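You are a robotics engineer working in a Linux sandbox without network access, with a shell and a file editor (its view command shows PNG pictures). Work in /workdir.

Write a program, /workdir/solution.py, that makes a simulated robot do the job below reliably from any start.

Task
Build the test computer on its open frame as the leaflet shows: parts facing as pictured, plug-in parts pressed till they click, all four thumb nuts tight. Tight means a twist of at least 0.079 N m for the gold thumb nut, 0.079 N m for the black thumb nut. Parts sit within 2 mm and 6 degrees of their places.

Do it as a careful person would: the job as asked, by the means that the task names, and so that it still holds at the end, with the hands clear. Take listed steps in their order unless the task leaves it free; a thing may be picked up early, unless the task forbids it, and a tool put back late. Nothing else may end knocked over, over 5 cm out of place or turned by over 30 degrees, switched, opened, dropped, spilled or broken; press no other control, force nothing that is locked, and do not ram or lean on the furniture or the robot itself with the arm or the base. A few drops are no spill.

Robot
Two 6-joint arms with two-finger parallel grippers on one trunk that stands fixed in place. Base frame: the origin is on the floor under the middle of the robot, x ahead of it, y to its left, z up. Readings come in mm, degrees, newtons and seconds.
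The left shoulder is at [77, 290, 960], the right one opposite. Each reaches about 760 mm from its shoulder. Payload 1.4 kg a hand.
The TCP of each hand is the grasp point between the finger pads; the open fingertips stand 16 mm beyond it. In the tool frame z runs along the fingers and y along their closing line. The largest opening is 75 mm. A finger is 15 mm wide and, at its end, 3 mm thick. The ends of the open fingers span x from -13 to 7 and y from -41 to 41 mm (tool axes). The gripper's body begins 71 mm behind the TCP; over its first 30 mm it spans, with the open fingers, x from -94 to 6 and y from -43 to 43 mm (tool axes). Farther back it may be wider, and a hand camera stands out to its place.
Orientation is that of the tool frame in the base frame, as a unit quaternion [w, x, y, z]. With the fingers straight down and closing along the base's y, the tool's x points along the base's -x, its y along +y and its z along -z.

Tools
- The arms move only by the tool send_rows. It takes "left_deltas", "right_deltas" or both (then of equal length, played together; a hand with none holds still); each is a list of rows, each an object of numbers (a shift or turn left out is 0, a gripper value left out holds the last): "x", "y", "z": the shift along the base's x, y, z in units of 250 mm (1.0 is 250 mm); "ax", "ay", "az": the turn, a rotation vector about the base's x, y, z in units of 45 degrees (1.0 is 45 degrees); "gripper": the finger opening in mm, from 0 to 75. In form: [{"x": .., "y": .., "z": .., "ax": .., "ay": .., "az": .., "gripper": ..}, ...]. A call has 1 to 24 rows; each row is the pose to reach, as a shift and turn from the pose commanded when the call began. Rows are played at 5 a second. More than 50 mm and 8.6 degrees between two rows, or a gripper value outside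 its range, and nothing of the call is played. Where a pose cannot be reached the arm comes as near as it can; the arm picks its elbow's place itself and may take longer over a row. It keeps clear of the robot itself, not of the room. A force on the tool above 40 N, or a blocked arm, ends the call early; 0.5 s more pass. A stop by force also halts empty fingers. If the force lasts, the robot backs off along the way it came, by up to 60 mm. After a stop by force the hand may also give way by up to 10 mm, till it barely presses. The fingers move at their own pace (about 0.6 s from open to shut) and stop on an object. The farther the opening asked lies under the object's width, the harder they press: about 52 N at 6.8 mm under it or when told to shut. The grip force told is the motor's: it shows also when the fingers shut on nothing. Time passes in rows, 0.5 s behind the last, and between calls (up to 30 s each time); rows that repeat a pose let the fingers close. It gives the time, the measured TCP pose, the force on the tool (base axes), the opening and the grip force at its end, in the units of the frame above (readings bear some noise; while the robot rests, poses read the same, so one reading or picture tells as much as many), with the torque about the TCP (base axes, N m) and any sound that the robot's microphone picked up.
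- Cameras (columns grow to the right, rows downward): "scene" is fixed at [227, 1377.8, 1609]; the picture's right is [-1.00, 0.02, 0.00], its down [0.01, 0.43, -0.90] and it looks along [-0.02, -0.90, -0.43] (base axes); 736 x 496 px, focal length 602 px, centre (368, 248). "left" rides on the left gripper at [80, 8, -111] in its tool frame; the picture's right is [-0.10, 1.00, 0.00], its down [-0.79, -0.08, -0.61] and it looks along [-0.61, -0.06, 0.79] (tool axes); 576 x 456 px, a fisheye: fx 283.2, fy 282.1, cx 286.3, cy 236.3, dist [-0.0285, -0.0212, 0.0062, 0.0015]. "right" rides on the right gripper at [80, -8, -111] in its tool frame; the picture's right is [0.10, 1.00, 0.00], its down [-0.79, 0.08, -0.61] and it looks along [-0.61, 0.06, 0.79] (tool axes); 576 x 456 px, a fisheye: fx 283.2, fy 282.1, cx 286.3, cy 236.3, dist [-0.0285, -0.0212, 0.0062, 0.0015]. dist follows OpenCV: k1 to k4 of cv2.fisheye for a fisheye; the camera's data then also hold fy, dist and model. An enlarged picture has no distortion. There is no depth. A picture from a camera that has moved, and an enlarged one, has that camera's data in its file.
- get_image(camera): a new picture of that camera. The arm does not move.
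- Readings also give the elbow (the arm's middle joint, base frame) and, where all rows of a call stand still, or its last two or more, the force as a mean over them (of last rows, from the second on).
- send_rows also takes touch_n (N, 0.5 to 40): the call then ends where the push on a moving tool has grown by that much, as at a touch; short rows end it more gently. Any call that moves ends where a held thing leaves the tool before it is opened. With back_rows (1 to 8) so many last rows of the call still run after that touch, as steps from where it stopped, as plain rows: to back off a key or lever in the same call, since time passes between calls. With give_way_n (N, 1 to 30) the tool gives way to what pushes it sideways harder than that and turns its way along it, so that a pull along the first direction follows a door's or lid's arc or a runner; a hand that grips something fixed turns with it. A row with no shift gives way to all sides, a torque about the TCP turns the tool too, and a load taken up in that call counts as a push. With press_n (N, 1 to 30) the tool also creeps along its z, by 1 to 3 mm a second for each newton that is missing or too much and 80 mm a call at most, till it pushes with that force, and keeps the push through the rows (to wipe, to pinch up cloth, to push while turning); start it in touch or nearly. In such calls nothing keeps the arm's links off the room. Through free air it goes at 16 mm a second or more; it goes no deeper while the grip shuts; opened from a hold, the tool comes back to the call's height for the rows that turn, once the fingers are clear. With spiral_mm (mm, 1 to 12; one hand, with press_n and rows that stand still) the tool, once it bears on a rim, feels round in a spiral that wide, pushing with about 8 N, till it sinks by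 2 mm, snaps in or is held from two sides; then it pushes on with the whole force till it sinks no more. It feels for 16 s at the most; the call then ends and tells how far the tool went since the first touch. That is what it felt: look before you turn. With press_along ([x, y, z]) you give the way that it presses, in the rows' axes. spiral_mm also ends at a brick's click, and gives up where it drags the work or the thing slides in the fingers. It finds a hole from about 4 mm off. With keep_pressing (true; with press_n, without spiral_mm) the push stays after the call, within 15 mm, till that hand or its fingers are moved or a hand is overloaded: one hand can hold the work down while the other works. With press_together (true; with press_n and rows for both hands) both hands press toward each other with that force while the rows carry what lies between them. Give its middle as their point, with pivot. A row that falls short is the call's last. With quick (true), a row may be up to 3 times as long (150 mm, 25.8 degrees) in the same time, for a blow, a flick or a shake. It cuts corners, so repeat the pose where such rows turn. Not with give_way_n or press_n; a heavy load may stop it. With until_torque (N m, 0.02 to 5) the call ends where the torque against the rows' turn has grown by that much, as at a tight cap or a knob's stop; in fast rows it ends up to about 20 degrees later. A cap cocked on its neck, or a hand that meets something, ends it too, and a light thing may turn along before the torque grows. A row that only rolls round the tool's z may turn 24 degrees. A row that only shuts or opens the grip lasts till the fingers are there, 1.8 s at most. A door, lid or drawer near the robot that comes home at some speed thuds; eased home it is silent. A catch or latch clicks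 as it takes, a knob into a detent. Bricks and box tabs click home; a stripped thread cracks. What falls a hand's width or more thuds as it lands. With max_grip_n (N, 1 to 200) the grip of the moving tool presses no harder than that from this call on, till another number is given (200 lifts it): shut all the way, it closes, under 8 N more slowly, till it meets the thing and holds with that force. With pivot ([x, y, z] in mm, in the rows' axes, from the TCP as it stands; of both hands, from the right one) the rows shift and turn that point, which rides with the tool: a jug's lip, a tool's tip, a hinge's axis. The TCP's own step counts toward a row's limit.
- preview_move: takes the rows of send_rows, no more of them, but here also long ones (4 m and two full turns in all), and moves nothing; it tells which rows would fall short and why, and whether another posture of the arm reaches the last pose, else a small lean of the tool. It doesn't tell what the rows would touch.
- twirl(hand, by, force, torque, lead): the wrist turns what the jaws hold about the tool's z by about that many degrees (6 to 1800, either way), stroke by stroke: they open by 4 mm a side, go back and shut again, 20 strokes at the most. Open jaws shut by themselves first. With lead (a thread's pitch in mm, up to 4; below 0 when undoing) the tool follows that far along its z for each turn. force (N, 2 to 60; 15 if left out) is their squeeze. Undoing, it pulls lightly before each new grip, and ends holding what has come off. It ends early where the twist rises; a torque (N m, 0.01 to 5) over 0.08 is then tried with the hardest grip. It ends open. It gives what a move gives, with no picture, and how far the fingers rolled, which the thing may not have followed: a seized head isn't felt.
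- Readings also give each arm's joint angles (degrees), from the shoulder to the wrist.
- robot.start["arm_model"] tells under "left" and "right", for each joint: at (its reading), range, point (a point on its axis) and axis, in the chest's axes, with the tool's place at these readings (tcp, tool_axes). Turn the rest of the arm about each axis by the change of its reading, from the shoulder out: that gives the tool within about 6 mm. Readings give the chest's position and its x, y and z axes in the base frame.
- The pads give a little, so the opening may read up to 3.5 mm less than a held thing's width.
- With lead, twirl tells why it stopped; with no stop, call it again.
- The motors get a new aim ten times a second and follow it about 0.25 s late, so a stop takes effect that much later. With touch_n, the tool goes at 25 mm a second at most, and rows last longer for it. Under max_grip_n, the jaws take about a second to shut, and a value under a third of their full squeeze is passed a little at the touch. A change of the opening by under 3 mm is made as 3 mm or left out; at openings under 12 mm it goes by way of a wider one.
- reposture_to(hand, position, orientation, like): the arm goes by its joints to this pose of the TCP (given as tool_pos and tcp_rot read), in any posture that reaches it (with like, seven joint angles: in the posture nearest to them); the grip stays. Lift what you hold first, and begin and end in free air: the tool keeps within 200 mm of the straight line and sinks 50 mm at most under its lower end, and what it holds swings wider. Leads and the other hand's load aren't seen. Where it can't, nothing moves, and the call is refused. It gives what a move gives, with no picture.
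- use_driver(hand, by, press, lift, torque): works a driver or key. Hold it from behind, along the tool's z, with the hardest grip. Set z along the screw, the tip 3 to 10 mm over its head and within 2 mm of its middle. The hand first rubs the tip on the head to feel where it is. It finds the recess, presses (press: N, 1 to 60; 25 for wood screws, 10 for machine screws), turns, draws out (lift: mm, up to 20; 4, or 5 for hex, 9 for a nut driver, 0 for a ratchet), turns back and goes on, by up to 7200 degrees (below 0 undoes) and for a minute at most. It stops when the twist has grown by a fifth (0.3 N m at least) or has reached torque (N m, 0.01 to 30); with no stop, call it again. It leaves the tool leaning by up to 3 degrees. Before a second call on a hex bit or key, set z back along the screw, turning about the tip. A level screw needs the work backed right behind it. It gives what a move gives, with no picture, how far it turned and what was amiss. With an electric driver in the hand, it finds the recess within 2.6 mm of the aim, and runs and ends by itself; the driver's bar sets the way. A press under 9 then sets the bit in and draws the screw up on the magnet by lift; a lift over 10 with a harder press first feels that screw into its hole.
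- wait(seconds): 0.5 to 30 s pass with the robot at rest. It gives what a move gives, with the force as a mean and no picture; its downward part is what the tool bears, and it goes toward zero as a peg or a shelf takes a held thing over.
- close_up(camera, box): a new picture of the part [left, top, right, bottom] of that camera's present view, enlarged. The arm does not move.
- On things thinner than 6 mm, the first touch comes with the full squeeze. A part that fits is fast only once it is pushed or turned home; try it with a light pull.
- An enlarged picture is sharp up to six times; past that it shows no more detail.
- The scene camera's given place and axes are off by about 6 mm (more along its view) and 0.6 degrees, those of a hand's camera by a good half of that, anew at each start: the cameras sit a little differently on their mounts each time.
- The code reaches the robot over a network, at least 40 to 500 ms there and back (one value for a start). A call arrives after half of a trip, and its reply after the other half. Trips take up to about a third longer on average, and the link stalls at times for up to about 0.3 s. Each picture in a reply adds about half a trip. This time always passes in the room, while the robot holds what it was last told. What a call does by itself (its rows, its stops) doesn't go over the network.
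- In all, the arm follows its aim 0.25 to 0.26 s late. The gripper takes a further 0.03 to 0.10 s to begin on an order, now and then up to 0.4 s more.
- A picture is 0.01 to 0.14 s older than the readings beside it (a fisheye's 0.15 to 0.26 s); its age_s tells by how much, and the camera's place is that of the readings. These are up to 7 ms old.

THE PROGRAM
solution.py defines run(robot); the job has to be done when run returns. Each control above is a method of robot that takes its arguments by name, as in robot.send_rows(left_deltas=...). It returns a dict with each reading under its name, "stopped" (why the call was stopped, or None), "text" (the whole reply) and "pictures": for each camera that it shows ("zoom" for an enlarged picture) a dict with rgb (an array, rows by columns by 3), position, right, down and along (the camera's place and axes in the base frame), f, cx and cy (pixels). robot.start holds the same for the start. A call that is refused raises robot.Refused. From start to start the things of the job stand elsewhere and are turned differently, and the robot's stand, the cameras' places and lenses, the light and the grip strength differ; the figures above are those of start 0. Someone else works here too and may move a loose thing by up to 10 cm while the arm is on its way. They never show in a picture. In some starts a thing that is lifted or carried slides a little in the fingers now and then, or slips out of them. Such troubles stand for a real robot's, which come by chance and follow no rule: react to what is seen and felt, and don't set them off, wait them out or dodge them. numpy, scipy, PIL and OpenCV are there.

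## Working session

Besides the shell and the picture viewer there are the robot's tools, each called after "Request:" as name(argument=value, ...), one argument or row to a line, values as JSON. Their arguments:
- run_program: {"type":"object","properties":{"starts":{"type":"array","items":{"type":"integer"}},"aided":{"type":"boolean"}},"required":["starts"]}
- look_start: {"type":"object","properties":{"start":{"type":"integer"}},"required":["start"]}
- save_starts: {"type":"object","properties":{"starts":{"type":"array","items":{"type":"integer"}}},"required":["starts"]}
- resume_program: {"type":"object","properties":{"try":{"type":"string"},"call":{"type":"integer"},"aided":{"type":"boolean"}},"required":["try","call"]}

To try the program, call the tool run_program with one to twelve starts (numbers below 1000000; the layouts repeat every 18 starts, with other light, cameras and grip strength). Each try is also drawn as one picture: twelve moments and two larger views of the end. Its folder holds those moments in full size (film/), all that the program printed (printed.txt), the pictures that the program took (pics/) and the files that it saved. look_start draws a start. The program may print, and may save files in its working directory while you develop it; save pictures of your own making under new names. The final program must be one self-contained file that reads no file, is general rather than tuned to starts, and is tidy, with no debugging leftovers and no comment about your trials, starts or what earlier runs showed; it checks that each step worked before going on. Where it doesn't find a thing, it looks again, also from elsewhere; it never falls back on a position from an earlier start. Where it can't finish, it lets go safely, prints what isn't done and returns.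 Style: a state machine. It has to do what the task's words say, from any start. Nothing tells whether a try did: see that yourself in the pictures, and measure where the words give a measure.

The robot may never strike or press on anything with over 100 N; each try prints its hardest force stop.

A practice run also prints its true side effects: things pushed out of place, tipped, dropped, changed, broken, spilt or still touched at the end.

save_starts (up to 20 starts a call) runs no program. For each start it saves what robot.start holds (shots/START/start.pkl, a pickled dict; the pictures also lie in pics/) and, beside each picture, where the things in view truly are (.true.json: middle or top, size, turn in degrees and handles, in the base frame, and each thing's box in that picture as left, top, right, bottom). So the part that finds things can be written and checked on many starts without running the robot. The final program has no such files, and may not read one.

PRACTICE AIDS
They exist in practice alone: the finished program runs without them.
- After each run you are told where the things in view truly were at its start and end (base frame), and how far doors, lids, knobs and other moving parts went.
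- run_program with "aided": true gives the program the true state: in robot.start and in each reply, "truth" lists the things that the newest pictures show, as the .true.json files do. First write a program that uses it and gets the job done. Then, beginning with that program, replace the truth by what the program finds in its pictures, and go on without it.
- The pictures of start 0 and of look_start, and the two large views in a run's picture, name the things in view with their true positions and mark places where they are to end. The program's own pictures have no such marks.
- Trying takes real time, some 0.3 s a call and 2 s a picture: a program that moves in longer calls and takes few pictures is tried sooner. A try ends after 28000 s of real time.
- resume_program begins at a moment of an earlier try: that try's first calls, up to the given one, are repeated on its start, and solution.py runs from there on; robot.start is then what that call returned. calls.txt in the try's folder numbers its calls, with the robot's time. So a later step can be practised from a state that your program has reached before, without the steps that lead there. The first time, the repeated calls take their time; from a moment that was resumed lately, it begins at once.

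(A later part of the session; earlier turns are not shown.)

```bash
cd /workdir && cp -r src old/src_1420 && cat src/h_plan.py
```

```text
# ------------------------------------------------------------------ clearance

def sheet(corners, step):
    """Points spread over a quadrilateral."""
    a, b, c, d = np.array(corners, float)
    rows = np.linspace(0, 1, math.ceil(max(norm(d - a), norm(c - b)) / step) + 1)
    ends = [(a + share * (d - a), b + share * (c - b)) for share in rows]
    return np.vstack([np.linspace(first, last, math.ceil(norm(last - first) / step) + 1) for first, last in ends])


def skin(solid, step):
    """Points spread over the sides of a solid."""
    under, over = np.split(solid.corners, 2)
    sides = [(under[k - 1], under[k], over[k], over[k - 1]) for k in range(len(under))]
    points = np.vstack([sheet(side, step) for side in sides + ([under, over] if len(under) == 4 else [])])
    return points[spaced(points, range(len(points)), step / 2, len(points))]


class Glove:
    """Points on a shut hand, with the way each moves as it opens and the extra margin that it needs."""

    def __init__(self):
        groups = []
        for side in (1, -1):
            for k, (first, second) in enumerate(zip(FINGER_LEVELS, FINGER_LEVELS[1:])):
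                for face in (2, 3):
                    corners = [(x, side * ring[face], ring[0]) for ring, xs in ((first, (first[1], 6.6)), (second, (6.6, second[1])))
                               for x in xs]
                    groups.append((sheet(corners, 5.0 + 5 * k), side, k * (face - 2)))
            groups.append((sheet([(x, side * 25, z) for x, z in ((-94, -52), (7, -52), (7, -66), (-94, -66))], 14), side, 2))
        groups += [(skin(solid, 20.0), 0, 3) for solid in hand_body()]
        self.points = np.vstack([points for points, _, _ in groups])
        self.sides = np.concatenate([np.full(len(points), side) for points, side, _ in groups])
        self.extras = np.concatenate([np.full(len(points), extra) for points, _, extra in groups])
        self.few = np.unique(np.r_[ConvexHull(self.points + np.outer(self.sides, (0, 15, 0))).vertices])
        self.basis = np.c_[self.points, np.ones(len(self.points)), self.sides / 2].T.astype(np.float32)

    def at(self, tools, openings, chosen=slice(None)):
        frames = np.concatenate([tools[:, :3], tools[:, :3, 1:2] * openings[:, None, None]], 2, dtype=np.float32)
        basis = self.basis[:, chosen]
        return (frames.reshape(-1, 5) @ basis).reshape(len(tools), 3, basis.shape[1]).swapaxes(1, 2)


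GLOVE = Glove()


class Relief:
    """The heights of a scene on a millimetre grid, widened by growing margins."""

    CORNER, SIZE = np.array([150, -750]), np.array([850, 1500])
    WIDER, HIGHER = (1, 3, 5, 8, 12, 17), np.array([0.6, 1.0, 1.2, 4.0, 8.0, 12.0])
    GAPS = np.array([2.7, 4.7, 6.7])

    def __init__(self, things, base=None):
        self.plain = np.full(self.SIZE, BENCH_TOP - 200, np.float32) if base is None else base.plain.copy()
        for shape, frame in things:
            for solid in shape.solids:
                self.stamp(solid, frame)

    def maps(self):
        maps, heights = [], self.plain
        for step in range(1, self.WIDER[-1] + 1):
            heights = cv2.dilate(heights, cv2.getStructuringElement(cv2.MORPH_RECT if step % 2 else cv2.MORPH_CROSS, (3, 3)))
            if step in self.WIDER:
                maps.append(heights + np.float32(self.HIGHER[len(maps)]))
        return np.stack(maps)

    def stamp(self, solid, frame):
        corners = apply(frame, solid.corners)[:, :2] - self.CORNER
        low, high = (np.clip(limit, 0, self.SIZE).astype(int) for limit in (corners.min(0), corners.max(0) + 2))
        normals = solid.normals @ frame[:3, :3].T
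        offsets = solid.offsets + normals @ frame[:3, 3] + 0.5 * np.hypot(normals[:, 0], normals[:, 1])
        x, y = (np.arange(a, b) + corner for a, b, corner in zip(low, high, self.CORNER))
        rise = np.where(np.abs(normals[:, 2]) < 1e-5, 1e-5, normals[:, 2])
        bounds = (offsets - np.multiply.outer(x, normals[:, 0])[:, None] - np.multiply.outer(y, normals[:, 1])) / rise
        top, bottom = bounds[..., rise > 0].min(-1), bounds[..., rise < 0].max(-1)
        patch = self.plain[low[0]:high[0], low[1]:high[1]]
        np.maximum(patch, np.where(top >= bottom, top, -np.inf), out=patch)

    def cells(self, points):
        x, y = (np.clip(points[..., k] + float(0.5 - self.CORNER[k]), 0, float(self.SIZE[k] - 1)).astype(np.int32) for k in (0, 1))
        return x * int(self.SIZE[1]) + y

    def spaces(self, low, high):
        """For each cell, the distance to the nearest one whose height over the bench lies outside a range."""
        inside = (self.plain > BENCH_TOP + low) & (self.plain < BENCH_TOP + high)
        return cv2.distanceTransform(inside.astype(np.uint8), cv2.DIST_L2, 5)

    def heights(self, points):
        return self.plain.take(self.cells(points))

    def clear(self, points, margins):
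        layers = np.minimum(margins, len(self.WIDER) - 1).astype(np.int32) * self.plain.size
        return (points[..., 2] >= self.maps.take(self.cells(points) + layers)).all(-1)

    def room(self, tools, widths):
        """For each hand pose, the widest of the finger gaps that is clear from above; -1 for none."""
        room, left = np.full(len(tools), -1), np.arange(len(tools))
        for grade, finger_gap in enumerate(self.GAPS):
            for chosen in (GLOVE.few, slice(None)):
                fits = [self.clear(GLOVE.at(tools[part], np.minimum(widths[part] + 2 * finger_gap, 75), chosen),
                                   GLOVE.extras[chosen] + grade) for part in np.array_split(left, len(left) // 300 + 1)]
                left = left[np.concatenate(fits)]
            room[left] = grade
        return room


# --------------------------------------------------------------------- grasps

class Grasps:
    """Tool poses in a thing's own frame, with the widths that the fingers meet and a cost for each."""

    def __init__(self, frames, widths, costs):
        self.frames, self.widths, self.costs = np.array(frames), np.array(widths, float), np.array(costs, float)

    def some(self, chosen):
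        return Grasps(self.frames[chosen], self.widths[chosen], self.costs[chosen])


def grasps_at(pinch, kind):
    """Frame, width and cost of the ways to put the pads on two faces."""
    face, half = pinch.face, pinch.size / 2
    pad = np.array([(x, z) for z in np.arange(0.5, 27, 1.0) for x in np.arange(6.1, -5.9 - 0.87 * z, -1.0)])
    anchors = [np.zeros(2)] + [sign * half * axis * 0.7 for axis in np.eye(2)[half > 26] for sign in (1, -1)]
    for anchor, angle in itertools.product(anchors, np.radians(np.arange(0, 360, 15))):
        way = np.array([math.sin(angle), -math.cos(angle)])
        behind = (half + np.sign(way) * anchor) / (np.abs(way) + 1e-9)
        entry = int(behind[1] <= behind[0])
        for bite, flip in itertools.product(pinch.bites, (1, -1)):
            axes = np.c_[np.cross(flip * pinch.across, way @ face), flip * pinch.across, way @ face]
            tip = anchor + way * ((bite - 6.3 * abs(way[1 - entry])) / abs(way[entry]) - behind[entry])
            touching = tip + np.outer(pad[:, 0], face @ axes[:, 0]) - np.outer(pad[:, 1], way)
            touching = touching[(np.abs(touching) <= half).all(1)]
            if bite < pinch.size[entry] + 3 and len(touching) >= 30:
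                arm = norm(face @ (kind.centre - pinch.middle) - touching.mean(0))
                cost = (36 + 0.12 * arm * min(kind.weight, 4.0) + 0.25 * arm) / math.sqrt(min(len(touching), 300)) - 2.0
                yield pose(pinch.middle + (tip - TIP * way) @ face, axes), pinch.width, cost


@functools.lru_cache(maxsize=None)
def grasps_of(kind):
    """The grasps that the hand can slip over the thing along its fingers."""
    grasps = Grasps(*zip(*(grasp for pinch in kind.pinches for grasp in grasps_at(pinch, kind))))
    good = np.ones(len(grasps.frames), bool)
    for back in (0, 12, 26, 45):
        points = GLOVE.at(grasps.frames @ pose((0, 0, -back)), grasps.widths + 2 * Relief.GAPS[0])
        near = ((points > kind.shape.low - 8) & (points < kind.shape.high + 8)).all(-1) & good[:, None]
        owner, spot = np.nonzero(near)
        for part in np.array_split(np.arange(len(owner)), len(owner) // 5000 + 1):
            touch = kind.shape.distance(points[owner[part], spot[part]]) < 0.4 + 2.0 * GLOVE.extras[spot[part]]
            good[owner[part][touch]] = False
    return grasps.some(good)


def hands_apart(first, second):
    """Whether two hands keep clear of each other, for all pairs out of two sets of grasps."""
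    grid, corner, step = hand_field()
    result = np.zeros((len(first.frames), len(second.frames)), bool)
    points = GLOVE.at(second.frames, second.widths + 14, slice(None, None, 3))
    for k, (frame, width) in enumerate(zip(first.frames, first.widths)):
        local = apply(inverse(frame), points)
        local[..., 1] = np.abs(local[..., 1]) - (width / 2 + 7) * (local[..., 2] > -66)
        cells = np.clip(np.rint((local - corner) / step), 0, np.array(grid.shape) - 1).astype(int)
        result[k] = (grid[tuple(np.moveaxis(cells, -1, 0))] > 7.0 + 3.0 * GLOVE.extras[::3]).all(1)
    return result


@functools.lru_cache(maxsize=None)
def hand_field():
    """Distances from a shut hand on a grid."""
    corner, step = np.array([-140.0, -60.0, -240.0]), 4.0
    cells = np.stack(np.meshgrid(np.arange(72), np.arange(40), np.arange(76), indexing="ij"), -1)
    shape = hand_shape(0.0)
    return np.array([shape.distance(corner + step * layer.reshape(-1, 3)) for layer in cells]).reshape(72, 40, 76), corner, step


# ---------------------------------------------------------------------- routes

SHALLOWER = np.array([0.0, 1.5, 3.0])


class Move:
    """What to do next with a thing: the arm, its grasp, the thing's pose and the opening to come or go with."""

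    def __init__(self, action, arm, grasp, width, place, opening, cost, shift=None):
        self.action, self.arm, self.grasp, self.width = action, arm, grasp, width
        self.place, self.opening, self.cost, self.shift = place, opening, cost, shift


class Planner:
    """Finds the cheapest way to bring a thing to a goal, regrasping it on the bench or in the air where needed."""

    REGRASP, HANDOVER = 12.0, 10.0

    def __init__(self, scene):
        self.scene, self.arms = scene, scene.arms

    def bare(self):
        return Relief([(self.scene.bench.shape, self.scene.bench.pose)])

    def relief(self, *without, extra=()):
        things = [(thing.shape, thing.pose) for thing in self.scene.placed() if thing.hand is None and thing not in without]
        return Relief([*things, *extra], self.bare)

    def reach_costs(self, arm, tools):
        """How awkward tool poses are for an arm; infinite where it can't take them."""
        q = arm.calibration.roughly(tools)
        room = leeway(q)
        wrist = tools[..., :3, 3] - tools[..., :3, :3] @ WRIST_TO_TCP
        camera = placed(tools, np.array([[95.0, 0.0, -120.0]]))[..., 0, :]
        good = (room > 1.0) & (np.minimum(wrist[..., 0], camera[..., 0]) > 170)
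        return np.where(good, 16.0 / (np.maximum(room, 0) + 2.0) + (np.maximum(60.0 - q[..., 2], 0) / 14) ** 2, np.inf)

    def standing_costs(self, grasps, places, relief, upright=1.0, care=1.0):
        """Cost and finger room for each place, arm and grasp, for a thing that is taken or left from above."""
        tools = places[:, None] @ grasps.frames
        costs = np.full((len(places), 2, len(grasps.frames)), np.inf)
        where = np.nonzero(tools[..., 2, 2] < -0.4)
        tools = tools[where]
        above = tools.copy()
        above[:, 2, 3] += 25.0
        reach = np.array([np.where(arm.calibration.leeway(above) > -2, self.reach_costs(arm, tools), np.inf) for arm in self.arms])
        room = np.full(len(tools), -1)
        useful = np.isfinite(reach).any(0)
        room[useful] = relief.room(tools[useful], grasps.widths[where[1]][useful])
        tilt = np.degrees(np.arccos(-np.maximum(tools[:, 2, 2], -1)))
        costs[where[0], :, where[1]] = (care * reach + np.array([2.5, 0.8, 0.0, np.inf])[room] + upright * (tilt / 35) ** 2
                                        + (upright - 1) * (tilt / 35) ** 4).T
        rooms = np.zeros((len(places), len(grasps.frames)), int)
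        rooms[where] = room
        return costs, rooms

    def free_spots(self, relief, radius, count, banned=None):
        """Bare places on the mat and the trays with room for a thing, near the arms and spread out."""
        heights = relief.plain if banned is None else np.maximum(relief.plain, banned.plain)
        space = sum(cv2.distanceTransform((np.abs(heights - floor) < 1.0).astype(np.uint8), cv2.DIST_L2, 5)[::10, ::10]
                    for floor in (BENCH_TOP, BENCH_TOP + 4.0))
        inland = relief.spaces(-1.0, np.inf)[::10, ::10]
        cells = np.argwhere((space > radius + 12) & (inland > radius + 45))
        points = np.c_[cells * 10 + Relief.CORNER, heights[::10, ::10][tuple(cells.T)]]
        distance = np.min([np.linalg.norm(points[:, :2] - arm.chain.base[:2], axis=1) for arm in self.arms], axis=0)
        roominess = 3.0 * np.minimum(space - radius, 35) + np.minimum(inland - radius, 90)
        score = 1.5 * np.abs(distance - 380) - roominess[tuple(cells.T)] + 0.15 * np.abs(points[:, 1])
        return points[spaced(points, np.argsort(score), 60.0, count)]

    def bench_places(self, kind, relief, rests, banned=None):
        spots = self.free_spots(relief, 0.8 * kind.shape.radius, 8, banned)
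        return np.array([pose(spot, rz(yaw)) @ rest for spot in spots for rest in rests for yaw in range(0, 360, 45)]).reshape(-1, 4, 4)

    def air_places(self, kind):
        count = 400
        random = np.random.default_rng(1)
        places = np.tile(np.eye(4), (count, 1, 1))
        places[:, :3, :3] = Rotation.random(count, random_state=1).as_matrix()
        middles = random.uniform((370, -50, 935), (470, 50, 965), (count, 3))
        places[:, :3, 3] = middles - places[:, :3, :3] @ kind.shape.middle
        return places

    def air_costs(self, grasps, places):
        """Cost for each place, arm and grasp of holding a thing in the air with the hand on its own side."""
        tools = places[:, None] @ grasps.frames
        costs = np.full((len(places), 2, len(grasps.frames)), np.inf)
        for k, arm in enumerate(self.arms):
            where = np.nonzero((tools[..., 2, 2] < -0.15) & (arm.chain.mirror * tools[..., 1, 2] < -0.1))
            costs[where[0], k, where[1]] = self.reach_costs(arm, tools[where]) + 1.0 + tools[where][:, 2, 2] + np.where(
                arm.calibration.leeway(tools[where] @ pose((0, 0, -60))) > 3, 0, np.inf)
        return costs

    def plan(self, thing, goal, shunned=()):
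        """The next move for a thing on the bench or in a hand, or None."""
        grasps, relief = grasps_of(thing.kind), self.relief()
        if thing.hand is None:
            start, rooms = self.standing_costs(grasps, thing.pose[None], relief)
            start = start[0] + grasps.costs + self.penalties(grasps, shunned)
        else:
            held = [inverse(thing.local) @ pose((0, 0, -back)) for back in SHALLOWER]
            grasps = Grasps([*held, *grasps.frames], [*[thing.width] * len(held), *grasps.widths], [*[np.inf] * len(held), *grasps.costs])
            start = np.full((2, len(grasps.frames)), np.inf)
            start[self.arms.index(thing.hand), :len(held)] = SHALLOWER ** 2
        if not np.isfinite(start).any():
            return None
        stations = [("deliver", *goal.options(self, thing, grasps))]
        ahead = {"deliver": stations[0][2]}
        if (start + ahead["deliver"].min(0, initial=np.inf)).min() > start.min() + goal.good_enough:
            stations += self.detours(thing, grasps, start, ahead, shunned)
        totals = [ahead[action] + start for action, *_ in stations]
        choice = int(np.argmin([total.min(initial=np.inf) for total in totals]))
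        if not np.isfinite(totals[choice]).any():
            return None
        action, places, _, leaving = stations[choice]
        place, side, index = np.unravel_index(totals[choice].argmin(), totals[choice].shape)
        cost, width = totals[choice].min(), grasps.widths[index]
        if thing.hand is None:
            return Move("pick", self.arms[side], grasps.frames[index], width, thing.pose, width + 2 * Relief.GAPS[rooms[0, index]], cost)
        if action == "hand_over":
            index = leaving[place, side, index]
            width = grasps.widths[index]
            return Move(action, self.arms[1 - side], grasps.frames[index], width, places[place], width + 16, cost)
        return Move(action, self.arms[side], grasps.frames[index], width, places[place], width + 2 * Relief.GAPS[leaving[place, index]], cost)

    def penalties(self, grasps, shunned):
        """Makes grasps dearer that are like ones that have failed."""
        result = np.zeros((2, len(grasps.frames)))
        for arm, frame in shunned:
            near = np.linalg.norm(grasps.frames[:, :3, 3] - frame[:3, 3], axis=1) < 12
            result[self.arms.index(arm)] += 3.0 * (near & (np.einsum("kij,ij->k", grasps.frames[:, :3, :3], frame[:3, :3]) > 2.9))
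        return result

    def detours(self, thing, grasps, start, ahead, shunned):
        """Adds the costs to the goal by way of the bench and of the other hand."""
        kind, relief = thing.kind, self.relief(thing)
        taking = grasps.costs + self.penalties(grasps, shunned)
        firm, leaning = kind.stands
        spots = self.bench_places(kind, relief, firm + leaning)
        standing, rooms = self.standing_costs(grasps, spots, relief)
        after = np.arange(len(spots)).reshape(-1, len(firm + leaning), 8)
        after[:, len(firm):] = after[:, :1]
        meetings = self.air_places(kind)
        holding = self.air_costs(grasps, meetings) if kind.shape.radius > 25 else np.zeros((0, 2, len(grasps.frames)))
        partners = np.zeros(holding.shape, int)
        apart = hands_apart(grasps, grasps) if len(holding) else None
        value = ahead["deliver"].min(0, initial=np.inf)
        for _ in range(4):
            ahead["put_down"] = standing + (standing + taking + value).min((1, 2), keepdims=True)[after.ravel()] + self.REGRASP
            ahead["hand_over"] = np.full(holding.shape, np.inf)
            for place, side in itertools.product(range(len(holding)), (0, 1)):
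                onward = holding[place, 1 - side] + taking[1 - side] + value[1 - side]
                givers, takers = np.flatnonzero(np.isfinite(holding[place, side])), np.flatnonzero(np.isfinite(onward))
                if len(givers) and len(takers):
                    pairs = np.where(apart[np.ix_(givers, takers)], onward[takers], np.inf)
                    ahead["hand_over"][place, side, givers] = holding[place, side, givers] + pairs.min(1) + self.HANDOVER
                    partners[place, side, givers] = takers[pairs.argmin(1)]
            value = np.min([costs.min(0, initial=np.inf) for costs in ahead.values()], axis=0)
            if np.isfinite(start + value).any():
                break
        return [("put_down", spots, standing, rooms), ("hand_over", meetings, holding, partners)]

    def prod(self, thing, attempt):
        """The arm, the tool's pose on a standing part and the opening for pressing on its top."""
        size = np.ptp(thing.shape.corners, axis=0)
        along = np.eye(3)[int(size[1] >= size[0])]
        opening = 0.35 * size[:2].max() if size[:2].max() > 40 else 0.0
        heights = [150 - thing.shape.cast(np.array([x, y, 150.0]), -UP[None])[0][0] for x in (-3, 0, 3) for y in (-3, 0, 3)]
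        frames = [pose(UP * max(heights), turn(along * pitch) @ np.c_[np.cross(flip * along, -UP), flip * along, -UP]) @ pose((0, 0, -TIP))
                  for pitch in range(-30, 31, 10) for flip in (1, -1)]
        lifted = Grasps([raised(frame, 5.0) for frame in frames], [opening] * len(frames), np.zeros(len(frames)))
        costs = self.standing_costs(lifted, thing.pose[None], self.relief(), 4.0)[0][0]
        if not np.isfinite(costs).any():
            raise Trouble(f"the top of the {thing.name} is out of reach")
        for side, index in np.argwhere(np.isfinite(costs)):
            arm = self.arms[side]
            strength = arm.strength(arm.calibration.exact(thing.pose @ frames[index]), (0, 0, TIP))
            costs[side, index] += max(36.0 + 4 * attempt - strength, 0.0) * (0.3 + 0.3 * attempt)
        side, index = np.unravel_index(costs.argmin(), costs.shape)
        return self.arms[side], frames[index], opening

    def vantage(self, arm, thing):
        """The way to a pose from which an idle hand's camera sees a held part from the side, or None."""
        holder, mount, lens = thing.hand, arm.calibration.mount, arm.lens
        foot = apply(thing.pose, (*thing.shape.middle[:2], thing.shape.low[2] + 10.0))
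        hands = [hand_axes(yaw, pitch) for yaw in range(-150, 151, 15) for pitch in (-5, 10, 25)]
        tools = np.array([pose(foot - axes @ apply(mount, (0, 0, far)), axes) for axes in hands for far in (240, 290, 340)])
        eyes, points = tools @ mount, GLOVE.at(tools, np.full(len(tools), 75.0))
        costs = self.reach_costs(arm, tools) + np.linalg.norm(eyes[:, :3, 3] - foot, axis=1) / 100 - 8 * np.abs(eyes[:, :3, 2] @ holder.tool[:3, 1])
        apart = (placed(tools, -WRIST_TO_TCP[None])[:, 0, 1] - apply(holder.tool, -WRIST_TO_TCP)[1]) * arm.chain.mirror
        costs[(apart < 115) | (eyes[:, 0, 3] < 230) | ~self.relief().clear(points, np.full(points.shape[1], 5))] = np.inf
        rated = []
        for k in np.argsort(costs)[:min(np.isfinite(costs).sum(), 30)]:
            if min(hand_shape(75.0).distance(apply(inverse(raised(holder.tool, up)), points[k, ::2])).min() for up in (-25, 25, 75)) > 20:
                lens.eye = eyes[k]
                rated.append((costs[k] - 8 * self.scene.exposure(lens, thing), k))
        for _, k in sorted(rated)[:3]:
            with contextlib.suppress(Trouble):
                return self.way(arm, arm.calibration.exact(tools[k]))

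    # ---- drawing the frame nearer

    def berth(self):
        """Where the frame is handiest: between the trays, near the bench's edge, toward the left arm."""
        bench, frame = self.scene.bench.pose, self.scene.computer.pose
        reach = np.abs((self.scene.computer.kind.shape.corners @ (bench[:3, :3].T @ frame[:3, :3]).T)).max(0)
        x = max(BENCH_X[0] + reach[0] + 6.0, apply(inverse(bench), (430, 0, 0))[0])
        right, left = RACK_AT[1] + 120 + reach[1], -104 - reach[1]
        return pose(apply(bench, (x, max(left - 18.0, (left + right) / 2), 0)), frame[:3, :3])

    def lane(self, berth, margin):
        """A block over the ground that the frame covers on its way."""
        corners = np.vstack([apply(frame, self.scene.computer.kind.shape.corners) for frame in (self.scene.computer.pose, berth)])
        corners = np.vstack([corners[:, :2] + margin * rz(angle)[:2, 0] for angle in range(0, 360, 45)])
        return Shape([prism(corners[ConvexHull(corners).vertices], (BENCH_TOP - 10, BENCH_TOP + 200), None, sharp=False)])

    def reserved(self):
        """The strip beside the rack, if a flat fan is yet to be tipped up there."""
        strip = Shape([box((-130, 130), (-250, -100), (0, 100), None, pose(RACK_AT), sharp=False)])
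        return [(strip, self.scene.bench.pose) for fan in self.scene.named("fan") if fan.local is not None and lean(fan.pose) > 60]

    def towed(self, frame, stud, shift):
        """The poses of the frame while it trails behind a stud that is drawn along."""
        frames = []
        for _ in range(6):
            point = apply(frame, (*stud, 0))
            arm = point - frame[:3, 3]
            frame = shifted(turned_about(frame, point, rz(math.degrees(np.cross(arm, shift / 6)[2] / (arm @ arm + 90.0 ** 2)))), shift / 6)
            frames.append(frame)
        return np.array(frames)

    def pull(self, berth):
        """The pull at a stud that brings the frame nearest to its berth, or None."""
        computer, relief = self.scene.computer, self.relief(self.scene.computer)
        rim = sheet([(-103, -123, 0), (103, -123, 0), (103, 123, 0), (-103, 123, 0)], 4.0)
        feet = oblong((-94, 94), (-112, 112), 0)
        grasps = grasps_of(computer.kind)
        standing, _ = self.standing_costs(grasps, computer.pose[None], self.relief())

        def distance(frame):
            return np.dot(gap(frame, berth), (1.0, 1.3))

        pulls = []
        for stud, length, angle in itertools.product(STUDS, (20, 35, 50, 65), range(0, 360, 15)):
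            shift = length * rz(angle)[:, 0]
            frames = self.towed(computer.pose, stud, shift)
            if (distance(frames[-1]) < distance(computer.pose) - 12 and relief.heights(placed(frames[1:], rim)).max() < BENCH_TOP + 1
                    and relief.heights(placed(frames, feet)).min() > BENCH_TOP - 1):
                own = np.linalg.norm(grasps.frames[:, :2, 3] - stud, axis=1) < 40
                ends = np.array([shifted(tool, shift) for tool in computer.pose @ grasps.frames])
                costs = standing[0] + grasps.costs + [np.where(own, self.reach_costs(arm, ends), np.inf) for arm in self.arms]
                side, k = np.unravel_index(costs.argmin(), costs.shape)
                cost = distance(frames[-1]) + costs.min()
                pulls.append(Move("draw", self.arms[side], grasps.frames[k], grasps.widths[k], frames[-1], 22.0, cost, shift))
        return min((move for move in pulls if np.isfinite(move.cost)), key=lambda move: move.cost, default=None)

    # ---- ways through the air

    def lifted(self, arm, q, height, aside):
        """Joint positions on the way up to a height, as far as the joints allow, and out from beside the other hand."""
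        tool = arm.calibration.tool(Posture(q, np.zeros(6)))
        near = gap(tool, self.arms[arm is self.arms[0]].tool)[0] < 220
        shift = np.array([0.0, near * aside * arm.chain.mirror, max(height - tool[2, 3], 0.0)])
        return [q] if norm(shift) < 2 else [q, *arm.line(tool, shifted(tool, shift))]

    def passes(self, arm, first, last, relief):
        """Whether the hand and its load get from one posture to another with room to spare."""
        count = math.ceil(np.abs(last - first).max() / 1.5) + 1
        tools = np.array([arm.calibration.tool(Posture(q, np.zeros(6))) for q in np.linspace(first, last, count + 1)])
        points = GLOVE.at(tools, np.full(len(tools), arm.opening))
        if arm.load is not None:
            points = np.concatenate([points, placed(tools @ arm.load.local, arm.load.kind.skin)], axis=1)
        if not relief.clear(points, np.full(points.shape[1], 5)).all():
            return False
        other = self.arms[arm is self.arms[0]]
        obstacles = [(hand_shape(75.0), other.tool)] + ([(other.load.shape, other.load.pose)] if other.load else [])
        for shape, frame in obstacles:
            local = apply(inverse(frame), points[:, ::2].reshape(-1, 3))
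            local = local[np.linalg.norm(local - shape.middle, axis=1) < shape.radius + 12]
            if len(local) and shape.distance(local).min() < 6.0:
                return False
        return True

    def way(self, arm, q):
        """Joint positions that lead to q: up, across and down."""
        relief = self.relief()
        for aside, height in itertools.product((0, 60, 130), BENCH_TOP + np.arange(40, 330, 35)):
            rise, fall = self.lifted(arm, arm.goal, height, aside), self.lifted(arm, q, height, aside)
            for between in ([], [arm.resting]):
                stops = [rise[-1], *between, fall[-1]]
                if (not between or height > BENCH_TOP + 220) and all(self.passes(arm, a, b, relief) for a, b in zip(stops, stops[1:])):
                    return rise[1:] + between + fall[::-1]
        raise Trouble(f"no free way for the {arm.side} arm")
```

```bash
cd /workdir && cat src/i_skills.py
```

```text
# ---------------------------------------------------------------------- goals

class Seat:
    """Where a part belongs. rim: how far above it the part meets its socket. early: how far above it to let go."""

    good_enough = 10.0

    def __init__(self, computer, name, local, rim, forces=(5,), early=0.0):
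        self.computer, self.name, self.local, self.rim, self.forces, self.early = computer, name, local, rim, forces, early
        self.screwed, self.plugged = "nut" in name, len(forces) > 1
        self.started, self.fast, self.presses = False, False, 0

    def poses(self, kind):
        count = 24 if kind.repeats > 4 else kind.repeats
        return np.array([self.computer.pose @ self.local @ pose(axes=rz(360 * k / count)) for k in range(count)])

    def options(self, planner, thing, grasps):
        """The poses that count as seated, with the cost and finger room for each arm and grasp."""
        places = self.poses(thing.kind)
        released = np.array([raised(place, 3.5 if self.screwed else self.early) for place in places])
        relief = planner.relief(thing, extra=[(thing.shape, released[0])])
        costs, rooms = planner.standing_costs(grasps, released, relief, 3.0, 2.0)
        if self.screwed:
            costs = np.max([np.roll(costs, steps, axis=0) for steps in range(7)], axis=0)
        return places, costs, rooms


class Aside:
    """Any free place on the bench outside a banned region."""

    good_enough = 40.0

    def __init__(self, banned):
        self.banned = banned

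    def options(self, planner, thing, grasps):
        relief = planner.relief(thing)
        places = planner.bench_places(thing.kind, relief, thing.kind.stands[0], self.banned)
        costs, rooms = planner.standing_costs(grasps, places, relief)
        return places, costs + 6.0 * (places[:, 2, 2] < 0.9)[:, None, None], rooms


def seats(computer):
    """The leaflet's steps in their order."""
    def on_board(x, y, z):
        return pose(np.add(BOARD_ON_FRAME, (x, y, z)))

    x, y = CPU_AT
    firm = (6, 12, 18, 23, 27)
    steps = [("mainboard", on_board(0, 0, 0), 9.3),
             *(("gold nut", on_board(-HOLE_SPREAD, side * HOLE_SPREAD, 0), 7.7, (), 8.5) for side in (1, -1)),
             ("processor", on_board(x, y, 3.8), 2.0),
             ("contact frame", on_board(x, y, 5.9), 13.7),
             ("heat sink", on_board(-13, 53, 1), 3.8, firm),
             *(("black nut", on_board(x, y + side * STUD_SPREAD, 12.9), 6.7, (), 6.5) for side in (1, -1)),
             ("power module", on_board(-4, -76, 1), 9.9, firm),
             *(("memory", on_board(slot, 0, 1), 5.9, firm) for slot in (-44, -63)),
             ("cooler", on_board(x, y, 7.6), 5.3, firm),
             ("fan", on_board(x + CRADLE_AT[0], y, 7.6 + CRADLE_AT[2] + 40), 18.0, (), 10.0),
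             ("button", pose((-62, -99, PLATE_TOP)), 5.2, firm),
             ("drive", pose((35, -101, PLATE_TOP + 1)), 21.0, firm),
             ("card", on_board(16, 76, 1), 9.3, firm)]
    return [Seat(computer, *step) for step in steps]


# --------------------------------------------------------------------- skills

OUTLOOKS = (((400, 430, 1000), 10, 5), ((400, 150, 1000), -20, 5), ((500, 130, 990), -25, 20), ((520, 380, 990), -15, 20))
NOOKS = (((370, 300, 950), 0, -12), ((600, 220, 935), -10, 30), ((370, 150, 945), -45, -8), ((570, 70, 935), -30, 30),
         ((400, 400, 945), 45, 0), ((600, 400, 935), 10, 30))


def settled(kind, frame, floor):
    """The resting pose into which a thing falls from a pose close to it."""
    best = None
    for rest, k in itertools.product(kind.rests, range(kind.repeats)):
        rest = rest @ pose(axes=rz(360 * k / kind.repeats))
        swing = frame[:3, :3] @ rest[:3, :3].T
        if best is None or swing[2, 2] > best[0]:
            best = swing[2, 2], pose(axes=rz(heading(swing))) @ rest
    lowest = kind.shape.corners[apply(frame, kind.shape.corners)[:, 2].argmin()]
    return shifted(best[1], np.r_[(apply(frame, lowest) - apply(best[1], lowest))[:2], floor])


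class Skills:
    """What the hands can do, each with a check that it worked."""

    def __init__(self, scene):
        self.scene, self.planner, self.arms = scene, Planner(scene), scene.arms

    # ---- moving and looking

    def other(self, arm):
        return self.arms[arm is self.arms[0]]

    def travel(self, arm, q):
        arm.watching = False
        if self.scene.bench.local is None or not arm.oriented:
            arm.follow([q])
        else:
            arm.follow(self.planner.way(arm, q), 40.0 if arm.load is None else 30.0)

    def go(self, arm, tool):
        self.travel(arm, within_range(arm.calibration.exact(tool)))

    def park(self, arm):
        if np.abs(arm.goal - arm.resting).max() > 1.0:
            self.travel(arm, arm.resting)

    def make_way(self, arm):
        """Sends the other arm out of the way."""
        self.park(self.other(arm))

    def look_from(self, arm, outlook, first=False):
        (x, y, z), yaw, pitch = outlook
        mirror = arm.chain.mirror
        self.make_way(arm)
        self.travel(arm, arm.chain.joints(pose((x, y * mirror, z), hand_axes(yaw * mirror, pitch))))
        if arm.load is None and arm.opening < 70:
            arm.grip(75)
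        if not arm.oriented:
            self.scene.calibrate(arm)
        if first:
            self.scene.orient(arm)
        if arm.oriented:
            self.scene.scan(arm)

    def look_over(self, point, swing=0.0):
        """Scans the surroundings of a point with the nearer hand."""
        arm = min(self.arms, key=lambda arm: norm((point - arm.chain.base)[:2]))
        way = (point - arm.chain.base) * (1, 1, 0)
        x, y, _ = arm.chain.base + unit(way) * np.clip(norm(way), 330, 500)
        yaw, pitch = math.degrees(math.atan2(way[1], way[0])) + swing, np.interp(norm(way), (420, 600), (5, 22))
        self.look_from(arm, ((max(x, 330), y * arm.chain.mirror, BENCH_TOP + 195), yaw * arm.chain.mirror, pitch))

    def get_clear(self, arm):
        """Brings a hand up out of whatever it was at, and finds out whether it still holds its load."""
        if arm.load is not None:
            arm.grip(0)
            if arm.opening < arm.load.width - 4.5:
                self.lose(arm)
        if arm.load is None and 3 < arm.opening < 70:
            arm.grip(arm.opening + 5)
        if arm.tool[2, 3] < BENCH_TOP + 185:
            self.withdraw(arm, 45.0)

    # ---- taking and leaving

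    def pick(self, move, thing):
        """Takes a thing from above, unless it turns out to lie otherwise than planned."""
        arm = move.arm
        self.make_way(arm)
        if arm.opening < 70:
            arm.grip(75)
        self.go(arm, raised(thing.pose @ move.grasp, self.headroom(thing, move.grasp)))
        if not self.find_again(arm, thing):
            return
        grasp = Grasps([move.grasp], [move.width], [0.0])
        costs, rooms = self.planner.standing_costs(grasp, thing.pose[None], self.planner.relief())
        if not np.isfinite(costs[0, self.arms.index(arm), 0]):
            return
        arm.grip(move.width + 2 * Relief.GAPS[rooms[0, 0]])
        arm.slide(raised(thing.pose @ move.grasp, 12.0))
        self.close_on(arm, thing, move.grasp, move.width, 10.0 * UP)
        arm.slide(raised(arm.tool, 35.0), 8.0)
        self.check_hold(arm)

    def headroom(self, thing, grasp):
        """How far to raise a grasp so that the fingers are over the thing."""
        tips = apply(thing.pose @ grasp, (0, 0, TIP))
        return max(apply(thing.pose, thing.shape.corners)[:, 2].max() - tips[2] + 18.0, 35.0)

    def close_on(self, arm, thing, grasp, width, back):
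        """Brings the open fingers round a thing and takes it."""
        self.pinch(arm, thing, grasp, width, back)
        held = inverse(thing.pose) @ arm.tool
        square = turn(np.degrees(np.cross(held[:3, 1], grasp[:3, 1]))) if thing.kind.repeats <= 4 else np.eye(3)
        held = pose(held[:3, 3] + grasp[:3, 1] * ((grasp[:3, 3] - held[:3, 3]) @ grasp[:3, 1]), square @ held[:3, :3])
        thing.put(inverse(held), variances((1.1, 0.4, 1.0, 1.0, 1.5, 1.0)), arm)
        arm.load, thing.width = thing, width

    def pinch(self, arm, thing, grasp, width, back):
        depth = min(1.0, 0.06 * np.ptp(thing.shape.corners, axis=0).min() + 0.3)
        for attempt in range(7):
            arm.approach(thing.pose @ grasp, back)
            if attempt == 0 and not self.scene.look_at(arm, thing, STILL, SLIPPED if thing.hand else NUDGED):
                raise Trouble(f"the {thing.name} is not between the fingers")
            miss = (inverse(thing.pose @ grasp) @ arm.tool)[:3, 3]
            trace("close_on miss", miss)
            if np.all(np.abs(miss) < np.array([1.5, 1.5, depth]) * (1 + 0.15 * attempt)):
                break
        arm.grip(0)
        trace("gripped", arm.opening, width)
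        if not -4.0 < arm.opening - width < 2.5:
            arm.grip(width + 12)
            raise Trouble(f"the fingers shut to {arm.opening:.0f} mm on the {thing.name}")

    def check_hold(self, arm):
        thing = arm.load
        if arm.opening < thing.width - 4.5:
            raise Trouble(f"the {thing.name} slipped out of the fingers")

    def lose(self, arm):
        arm.load.forget()
        arm.load = None

    def let_go(self, arm, opening, spread=(1.0, 1.0, 1.0, 1.5, 1.5, 2.0)):
        thing, place = arm.load, arm.load.pose
        arm.grip(opening)
        thing.put(place, variances(spread))
        arm.load = None

    def put_down(self, move):
        arm, thing = move.arm, move.arm.load
        self.make_way(arm)
        self.go(arm, raised(move.place, 22.0) @ inverse(thing.local))
        self.check_hold(arm)
        self.scene.look_at(arm, thing, SLIDING, SLIPPED)
        arm.approach(raised(move.place, 4.0) @ inverse(thing.local), 10.0 * UP)
        arm.slide(raised(move.place, -2.5) @ inverse(thing.local), 2.5)
        self.ease(arm)
        self.let_go(arm, move.opening)
        thing.local = settled(thing.kind, thing.local, apply(move.place, thing.shape.corners)[:, 2].min())
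        self.withdraw(arm, self.headroom(thing, inverse(thing.pose) @ arm.tool))

    def hand_over(self, move, thing):
        giver, taker, scene = thing.hand, move.arm, self.scene
        self.make_way(giver)
        self.go(giver, move.place @ inverse(thing.local))
        self.check_hold(giver)
        scene.look_at(giver, thing, SLIDING, SLIPPED)
        taker.grip(move.opening)
        self.go(taker, thing.pose @ move.grasp @ pose((0, 0, -55)))
        if not scene.look_at(taker, thing, UNSURE, SLIPPED):
            raise Trouble(f"the {taker.side} hand does not see the {thing.name} in the other one")
        taker.slide(thing.pose @ move.grasp @ pose((0, 0, -12)))
        width = thing.width
        self.close_on(taker, thing, move.grasp, move.width, -10.0 * taker.tool[:3, 2])
        giver.load = None
        taker.slide(taker.tool)
        giver.grip(width + 14)
        giver.slide(giver.tool @ pose((0, 0, -55)), 10.0)
        self.park(giver)
        self.check_hold(taker)

    def draw(self, move):
        """Draws the frame along by one of its studs."""
        arm, scene, frame = move.arm, self.scene, self.scene.computer
        self.make_way(arm)
        self.go(arm, raised(frame.pose @ move.grasp, 35.0))
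        if not scene.look_at(arm, frame, STANDING, NUDGED):
            frame.forget()
            raise Trouble("the frame is not where it was")
        arm.grip(move.opening)
        arm.slide(raised(frame.pose @ move.grasp, 12.0))
        self.pinch(arm, frame, move.grasp, move.width, 10.0 * UP)
        start, tips = arm.tool, (0, 0, TIP - 4)
        arm.haul(arm.line(start, shifted(start, move.shift)), 15.0 * unit(move.shift), tips)
        trace("drawn", move.shift, apply(arm.tool, tips) - apply(start, tips), gap(start, arm.tool), arm.force, arm.opening)
        arm.push(arm.tool, np.zeros(3), tips)
        shift = (apply(arm.tool, tips) - apply(start, tips)) * (1, 1, 0)
        stud = min(STUDS, key=lambda stud: norm(move.grasp[:2, 3] - stud))
        frame.put(self.planner.towed(frame.pose, stud, shift)[-1], variances((6, 6, 0.2, 0.1, 0.1, 5)))
        arm.grip(move.opening)
        self.withdraw(arm, 60.0)
        arm.grip(75)
        if not scene.measure(arm, scene.picture(arm), frame):
            frame.forget()

    def drag(self, move, thing):
        """Slides a thing along under the fingertips."""
        arm, tips, force = move.arm, np.array([0.0, 0.0, TIP]), 4.0 if thing.shape.radius < 20 else 6.0
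        self.make_way(arm)
        arm.grip(move.opening)
        self.go(arm, raised(thing.pose @ move.grasp, 30.0))
        if not self.find_again(arm, thing):
            return
        self.settle(arm, lambda: raised(thing.pose @ move.grasp, 4.0), 10.0 * UP)
        arm.slide(raised(thing.pose @ move.grasp, -1.0), 2.5)
        arm.push(arm.tool, -force * UP, tips)
        start, end = arm.tool, move.place @ move.grasp
        end[2, 3] = start[2, 3]
        arm.haul(arm.line(start, end), force * (0.45 * unit(move.shift) - UP), tips)
        trace("dragged", move.shift, apply(arm.tool, tips) - apply(start, tips), arm.force)
        arm.push(arm.tool, np.zeros(3), tips)
        self.withdraw(arm, 45.0)
        thing.put(move.place, variances((8, 8, 1.0, 1.5, 1.5, 10)))
        if not self.scene.look_at(arm, thing, least=0.47):
            thing.forget()

    def tip_up(self, move, thing):
        """Pushes the flat fan against a tray's edge and rolls it up on end over that edge."""
        arm, wall, tips = move.arm, move.place, np.array([0.0, 0.0, TIP])
        tools, forces = tipping_path(move.grasp)
        self.make_way(arm)
        arm.grip(move.opening)
        self.go(arm, raised(wall @ shifted(tools[0], (-22, 0, 0)), 40.0))
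        if not self.find_again(arm, thing):
            return
        outermost = apply(inverse(wall) @ thing.pose, thing.shape.corners)[:, 0].min()
        arm.approach(wall @ shifted(tools[0], (outermost + 76.0, 0, 0)), 25.0 * UP)
        tools, forces = wall @ tools, forces @ wall[:3, :3].T
        arm.haul(arm.line(arm.tool, tools[0]), 0.5 * forces[0], tips)
        arm.push(tools[0], forces[0], tips)
        trace("against", (inverse(tools[0]) @ arm.tool)[:3, 3], arm.force)
        arm.haul([arm.calibration.exact(tool) for tool in tools], forces, tips)
        trace("tipped", (inverse(tools[-1]) @ arm.tool)[:3, 3], arm.force)
        arm.push(arm.tool, np.zeros(3), tips)
        self.withdraw(arm, 45.0)
        arm.grip(75)
        thing.put(wall @ pose((8.5, 0, 40), rz(0 if thing.pose[2, 0] > 0 else 180)), variances((3, 5, 2, 3, 5, 4), wall[:3, :3]))
        if not self.scene.look_at(arm, thing, least=0.47):
            thing.forget()

    def find_again(self, arm, thing):
        """Whether a thing on the bench still lies much as it did."""
        before = thing.pose
        if not self.scene.look_at(arm, thing, SETTLED, NUDGED, 0.38):
            thing.forget()
        return thing.local is not None and gap(before, thing.pose)[0] < 15

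    def ease(self, arm):
        arm.push(arm.tool, -2.0 * UP, apply(arm.load.local, arm.load.shape.middle), 3)

    def withdraw(self, arm, height=40.0):
        arm.slide(raised(arm.tool, height), 8.0)

    # ---- fitting

    def place(self, seat):
        return self.scene.computer.pose @ seat.local

    def miss(self, thing, seat):
        """The largest sideways error at the lower corners of a part, and their least and greatest height."""
        feet = thing.shape.corners[thing.shape.corners[:, 2] < thing.shape.low[2] + 0.5]
        if thing.kind.repeats > 4:
            feet = feet.mean(0, keepdims=True)
        errors = apply(inverse(self.place(seat)) @ thing.pose, feet) - feet
        return errors[np.hypot(errors[:, 0], errors[:, 1]).argmax(), :2], np.array([errors[:, 2].min(), errors[:, 2].max()])

    def sight_in(self, arm, thing, seat):
        """Measures a part and the computer in one picture, and again from the side if the other hand is watching."""
        scene, found, seen = self.scene, False, False
        for eye in (arm, self.other(arm))[:1 + self.other(arm).watching]:
            points = apply(thing.pose, thing.shape.corners)
            points = np.vstack([points[points[:, 2] < points[:, 2].min() + 70], self.place(seat)[:3, 3]])
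            view = scene.zoom(eye, points, 22.0) if thing.shape.radius < 100 or eye is not arm else scene.picture(eye)
            found |= scene.measure(eye, view, scene.computer, STANDING, NUDGED)
            changes = (STANDING, TOPPLED) if thing.hand is None else (SLIDING if eye is arm else UNSURE, SLIPPED)
            seen |= scene.measure(eye, view, thing, *changes)
        if not found:
            scene.computer.forget()
            raise Trouble("the computer is not where it was")
        return seen

    def call_witness(self, thing):
        """Has the idle hand come and watch a held part from the side."""
        arm = self.other(thing.hand)
        path = None if arm.watching else self.planner.vantage(arm, thing)
        trace("witness", path and path[-1])
        if path is not None:
            if arm.opening < 70:
                arm.grip(75)
            arm.follow(path)
            arm.watching = True

    def watch(self, arm, thing, seat):
        self.check_hold(arm)
        if not self.sight_in(arm, thing, seat):
            raise Trouble(f"the {thing.name} is not seen in the fingers")

    def hover(self, arm, thing, seat):
        """Brings a held part just over its socket."""
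        for attempt in range(4):
            arm.approach(raised(self.place(seat), seat.rim + 2.8) @ inverse(thing.local), 10.0 * UP)
            if attempt == 0:
                self.watch(arm, thing, seat)
            across, heights = self.miss(thing, seat)
            trace("hover", across, heights.min(), heights.max(), arm.goal - arm.posture.q)
            if norm(across) < 1.0 + 0.2 * attempt:
                return

    def lower(self, arm, thing, seat, height):
        """Aims a held part at a height over its place."""
        arm.slide(raised(self.place(seat), height) @ inverse(thing.local), 2.5)
        trace("lower", *self.miss(thing, seat), arm.force, arm.heard)

    def bear_down(self, arm, thing, seat, force):
        """Presses a held part straight down where it stands."""
        foot = apply(thing.local, (0, 0, thing.shape.low[2]))
        arm.push(arm.tool, -min(force, arm.strength(arm.posture.q, foot)) * UP, foot)
        trace("bear", force, *self.miss(thing, seat), arm.force, arm.heard)

    def inside(self, thing, seat):
        across, heights = self.miss(thing, seat)
        if seat.rim < 3.0:
            return norm(across) < 1.2 and heights.max() < seat.rim + 0.3
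        return norm(across) < 2.2 and heights.max() < seat.rim - min(2.0, 0.35 * seat.rim)

    def carry_to(self, arm, thing, seat):
        self.make_way(arm)
        self.go(arm, raised(self.place(seat), seat.rim + 16.0) @ inverse(thing.local))
        self.check_hold(arm)
        if thing.width < 18 and thing.shape.radius > 25:
            self.call_witness(thing)
        self.watch(arm, thing, seat)

    def feel_in(self, arm, thing, seat, radius):
        """Lowers a held part into its socket, feeling round for it if it lands on the rim."""
        self.hover(arm, thing, seat)
        self.lower(arm, thing, seat, seat.rim - 3.0)
        if not self.inside(thing, seat):
            self.bear_down(arm, thing, seat, 4.0)
        if not self.inside(thing, seat):
            foot = apply(thing.local, (0, 0, thing.shape.low[2]))
            arm.stir(raised(self.place(seat), seat.rim - 1.0) @ inverse(thing.local), radius, 4.0, foot)
            trace("stir", *self.miss(thing, seat), arm.force, arm.heard)

    def insert(self, arm, thing, seat):
        for radius in (1.5, 2.0, 2.0, 2.5, 3.0):
            self.feel_in(arm, thing, seat, radius)
            if not self.inside(thing, seat) and not arm.clicks:
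                self.call_witness(thing)
                arm.calibration.wander(20.0)
                self.watch(arm, thing, seat)
                arm.calibration.wander(20.0)
                trace("in touch", *self.miss(thing, seat))
            if self.inside(thing, seat) or arm.clicks:
                return
        raise Trouble(f"the {thing.name} does not go into its place")

    def fit(self, move, seat):
        """Sets a held part into its place, presses it till it clicks if it is to, and lets go of it."""
        arm, thing = move.arm, move.arm.load
        self.carry_to(arm, thing, seat)
        arm.clicks = 0
        self.insert(arm, thing, seat)
        self.lower(arm, thing, seat, seat.early - 1.5)
        for force in seat.forces:
            if not arm.clicks:
                self.bear_down(arm, thing, seat, force)
        seat.fast = seat.plugged and arm.clicks > 0
        self.ease(arm)
        self.let_go(arm, move.opening)
        self.expect(thing, seat)
        self.withdraw(arm, self.headroom(thing, inverse(thing.pose) @ arm.tool))

    def expect(self, thing, seat):
        """Takes a part that has been let go of to be in its socket."""
        height = 0.3 * seat.rim * (seat.plugged and not seat.fast)
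        thing.put_on(self.scene.computer, raised(seat.local, height), variances((0.4, 0.4, 1.0 + 0.5 * height, 1.0, 1.0, 0.7)))

    def press(self, thing, seat):
        """Presses a part that stands in its socket with the fingertips until it clicks."""
        arm, grasp, opening = self.planner.prod(thing, seat.presses)
        self.make_way(arm)
        self.go(arm, raised(thing.pose @ grasp, 25.0))
        self.sight_in(arm, thing, seat)
        arm.grip(opening)
        self.settle(arm, lambda: raised(thing.pose @ grasp, 3.0), 8.0 * UP)
        arm.clicks, tips = 0, np.array([0.0, 0.0, TIP])
        arm.slide(raised(thing.pose @ grasp, -1.0), 2.5)
        limit = arm.strength(arm.posture.q, tips)
        with contextlib.suppress(Trouble):
            for force in (*np.minimum((6, 14, 21, 27, 31, 35), limit), *[46] * (seat.presses > 0)):
                if not arm.clicks:
                    arm.push(arm.tool, -force * UP, tips, 5 if force < 40 else 2)
                    trace("press", force, (inverse(self.place(seat)) @ arm.tool @ inverse(grasp))[:3, 3], arm.force, arm.heard)
        seat.fast |= arm.clicks > 0
        arm.push(arm.tool, np.zeros(3), tips, 3)
        self.expect(thing, seat)
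        self.withdraw(arm, 25.0)
        return arm

    def settle(self, arm, target, back):
        """Comes to a pose again and again until the hand is close to it."""
        for attempt in range(4):
            arm.approach(target(), back)
            if norm((arm.tool - target())[:2, 3]) < 1.2 + 0.3 * attempt:
                return

    # ---- thumb nuts

    def orbit(self, arm, tool, middle, relief, elbow):
        """How far a hand can go round a vertical axis from a pose: clockwise (below zero) and the other way."""
        angles = np.arange(-240, 241, 10)
        tools = np.array([turned_about(tool, middle, rz(angle)) for angle in angles])
        q = arm.calibration.roughly(tools)
        free = (leeway(q) > 3) & np.isfinite(self.planner.reach_costs(arm, tools)) & (q[:, 2] > elbow)
        free &= (relief.room(tools, np.full(len(tools), 15.0)) >= 0) & (np.abs(q[:, 5] - q[24, 5]) < np.abs(angles) + 60)
        return angles[(angles <= 0) & ~free].max(initial=-250) + 10, angles[(angles >= 0) & ~free].min(initial=250) - 10

    def start_nut(self, arm, thing, seat):
        """Gets a held nut onto its stud and turns it until it holds against a light pull."""
        for radius in (1.5, 2.0, 2.0, 2.5, 3.0):
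            self.feel_in(arm, thing, seat, radius)
            start, middle = arm.tool, thing.pose[:3, 3]
            angle = np.clip(self.orbit(arm, raised(start, 6.0), middle, self.planner.relief(), 25)[0], -120, -40)
            arm.spin(start, angle, 7.0, -4.0 * UP, middle)
            low = self.miss(thing, seat)[1].max()
            arm.push(arm.tool, 6.5 * UP, np.zeros(3))
            high = self.miss(thing, seat)[1].max()
            trace("start nut", angle, low, high, arm.force, arm.opening)
            self.check_hold(arm)
            if high < low + 4.5:
                return
            self.withdraw(arm, 12.0)
            arm.spin(arm.tool, -angle, 12.0)
        raise Trouble(f"the {thing.name} does not catch its thread")

    def strokes(self, arm, thing, seat):
        """The worth of the handiest stroke round a nut's place, the hand's pose at its end and its angle."""
        middle, relief, options = self.place(seat)[:3, 3], self.planner.relief(thing), []
        way = middle - arm.chain.base
        for pitch, swing in itertools.product((0, 10, 20, 30, 40), (0, 45, -45)):
            axes = hand_axes(math.degrees(math.atan2(way[1], way[0])) + swing, pitch)
            tool = pose(middle + UP * (seat.early + 3.0 + 0.06 * pitch) - axes[:, 2] * (TIP - 3.0), axes)
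            first, last = self.orbit(arm, tool, middle, relief, 38)
            options.append((last - first - 1.5 * pitch - 200 * (last - first < 40), turned_about(tool, middle, rz(first)), last - first))
        return max(options, key=lambda option: option[0])

    def fasten(self, move, seat):
        """Starts a held nut on its stud and lets go of it."""
        arm, thing = move.arm, move.arm.load
        self.carry_to(arm, thing, seat)
        self.start_nut(arm, thing, seat)
        seat.started = True
        self.ease(arm)
        self.let_go(arm, 21.0)
        self.withdraw(arm, 18.0)

    def tighten(self, thing, seat):
        """Turns a started nut stroke by stroke until the wrist feels it tight."""
        def worth(option):
            return option[1] + 90 * (gap(option[0].tool, thing.pose)[0] < 60)

        thing.put_on(self.scene.computer, raised(seat.local, 3.0), variances((0.3, 0.3, 2.0, 0.5, 0.5, 1.0)))
        arm, _, end, angle = max(((arm, *self.strokes(arm, thing, seat)) for arm in self.arms), key=worth)
        trace("strokes", arm.side, end[2, 2], angle)
        if angle < 30:
            raise Trouble(f"no hand can go round the {thing.name}")
        end = self.stand_round(arm, thing, seat, end)
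        middle, hard = self.place(seat)[:3, 3], 0
        for _ in range(math.ceil(3400 / angle)):
            arm.spin(end, angle, 22.0, middle=middle, opening=21.0)
            arm.spin(turned_about(end, middle, rz(angle)), -angle, 18.0, middle=middle, opening=0.0)
            lag, torque = arm.chain.mirror * (arm.posture.q[5] - arm.aim[5]), -arm.moment @ arm.tool[:3, 2]
            trace("stroke", lag, torque, arm.opening, (arm.tool - end)[:3, 3], arm.heard)
            if arm.opening < 10.0:
                seat.started = False
                thing.forget()
                raise Trouble(f"the {thing.name} has left its stud")
            hard = hard + 1 if lag > 1.15 or lag > 0.8 and torque > 0.1 else 0
            if hard == 2:
                seat.fast = True
                arm.grip(21.0)
                self.expect(thing, seat)
                self.withdraw(arm, 25.0)
                return arm
        raise Trouble(f"the {thing.name} does not get tight")

    def stand_round(self, arm, thing, seat, tool):
        """Brings the open fingers round a nut on its stud."""
        local = inverse(self.place(seat)) @ tool
        if gap(arm.tool, thing.pose)[0] < 60:
            arm.follow([arm.calibration.exact(raised(tool, 18.0))])
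        else:
            self.make_way(arm)
            self.go(arm, raised(tool, 30.0))
            self.sight_in(arm, thing, seat)
        tool = self.place(seat) @ local
        if abs(arm.opening - 21.0) > 3:
            arm.grip(21.0)
        arm.approach(raised(tool, 9.0), 9.0 * UP)
        arm.slide(tool, 3.0)
        return tool

    def inspect(self, arm, thing, seat):
        """Looks at a part that has been let go of. Gives its sideways error and its height over its place."""
        arm.grip(75)
        if not self.sight_in(arm, thing, seat):
            return np.inf, np.inf
        across, heights = self.miss(thing, seat)
        trace("inspect", across, heights.min(), heights.max())
        return norm(across), heights.max()

    def join(self, thing, seat):
        """Makes a fitted part one with the computer."""
        computer = self.scene.computer
        computer.shape = joined([(computer.shape, pose()), (thing.shape, seat.local)])
        computer.kind = Kind(computer.shape, GREEN, 0.0, rests=[pose()])
        self.scene.things.remove(thing)
        thing.local = None
```

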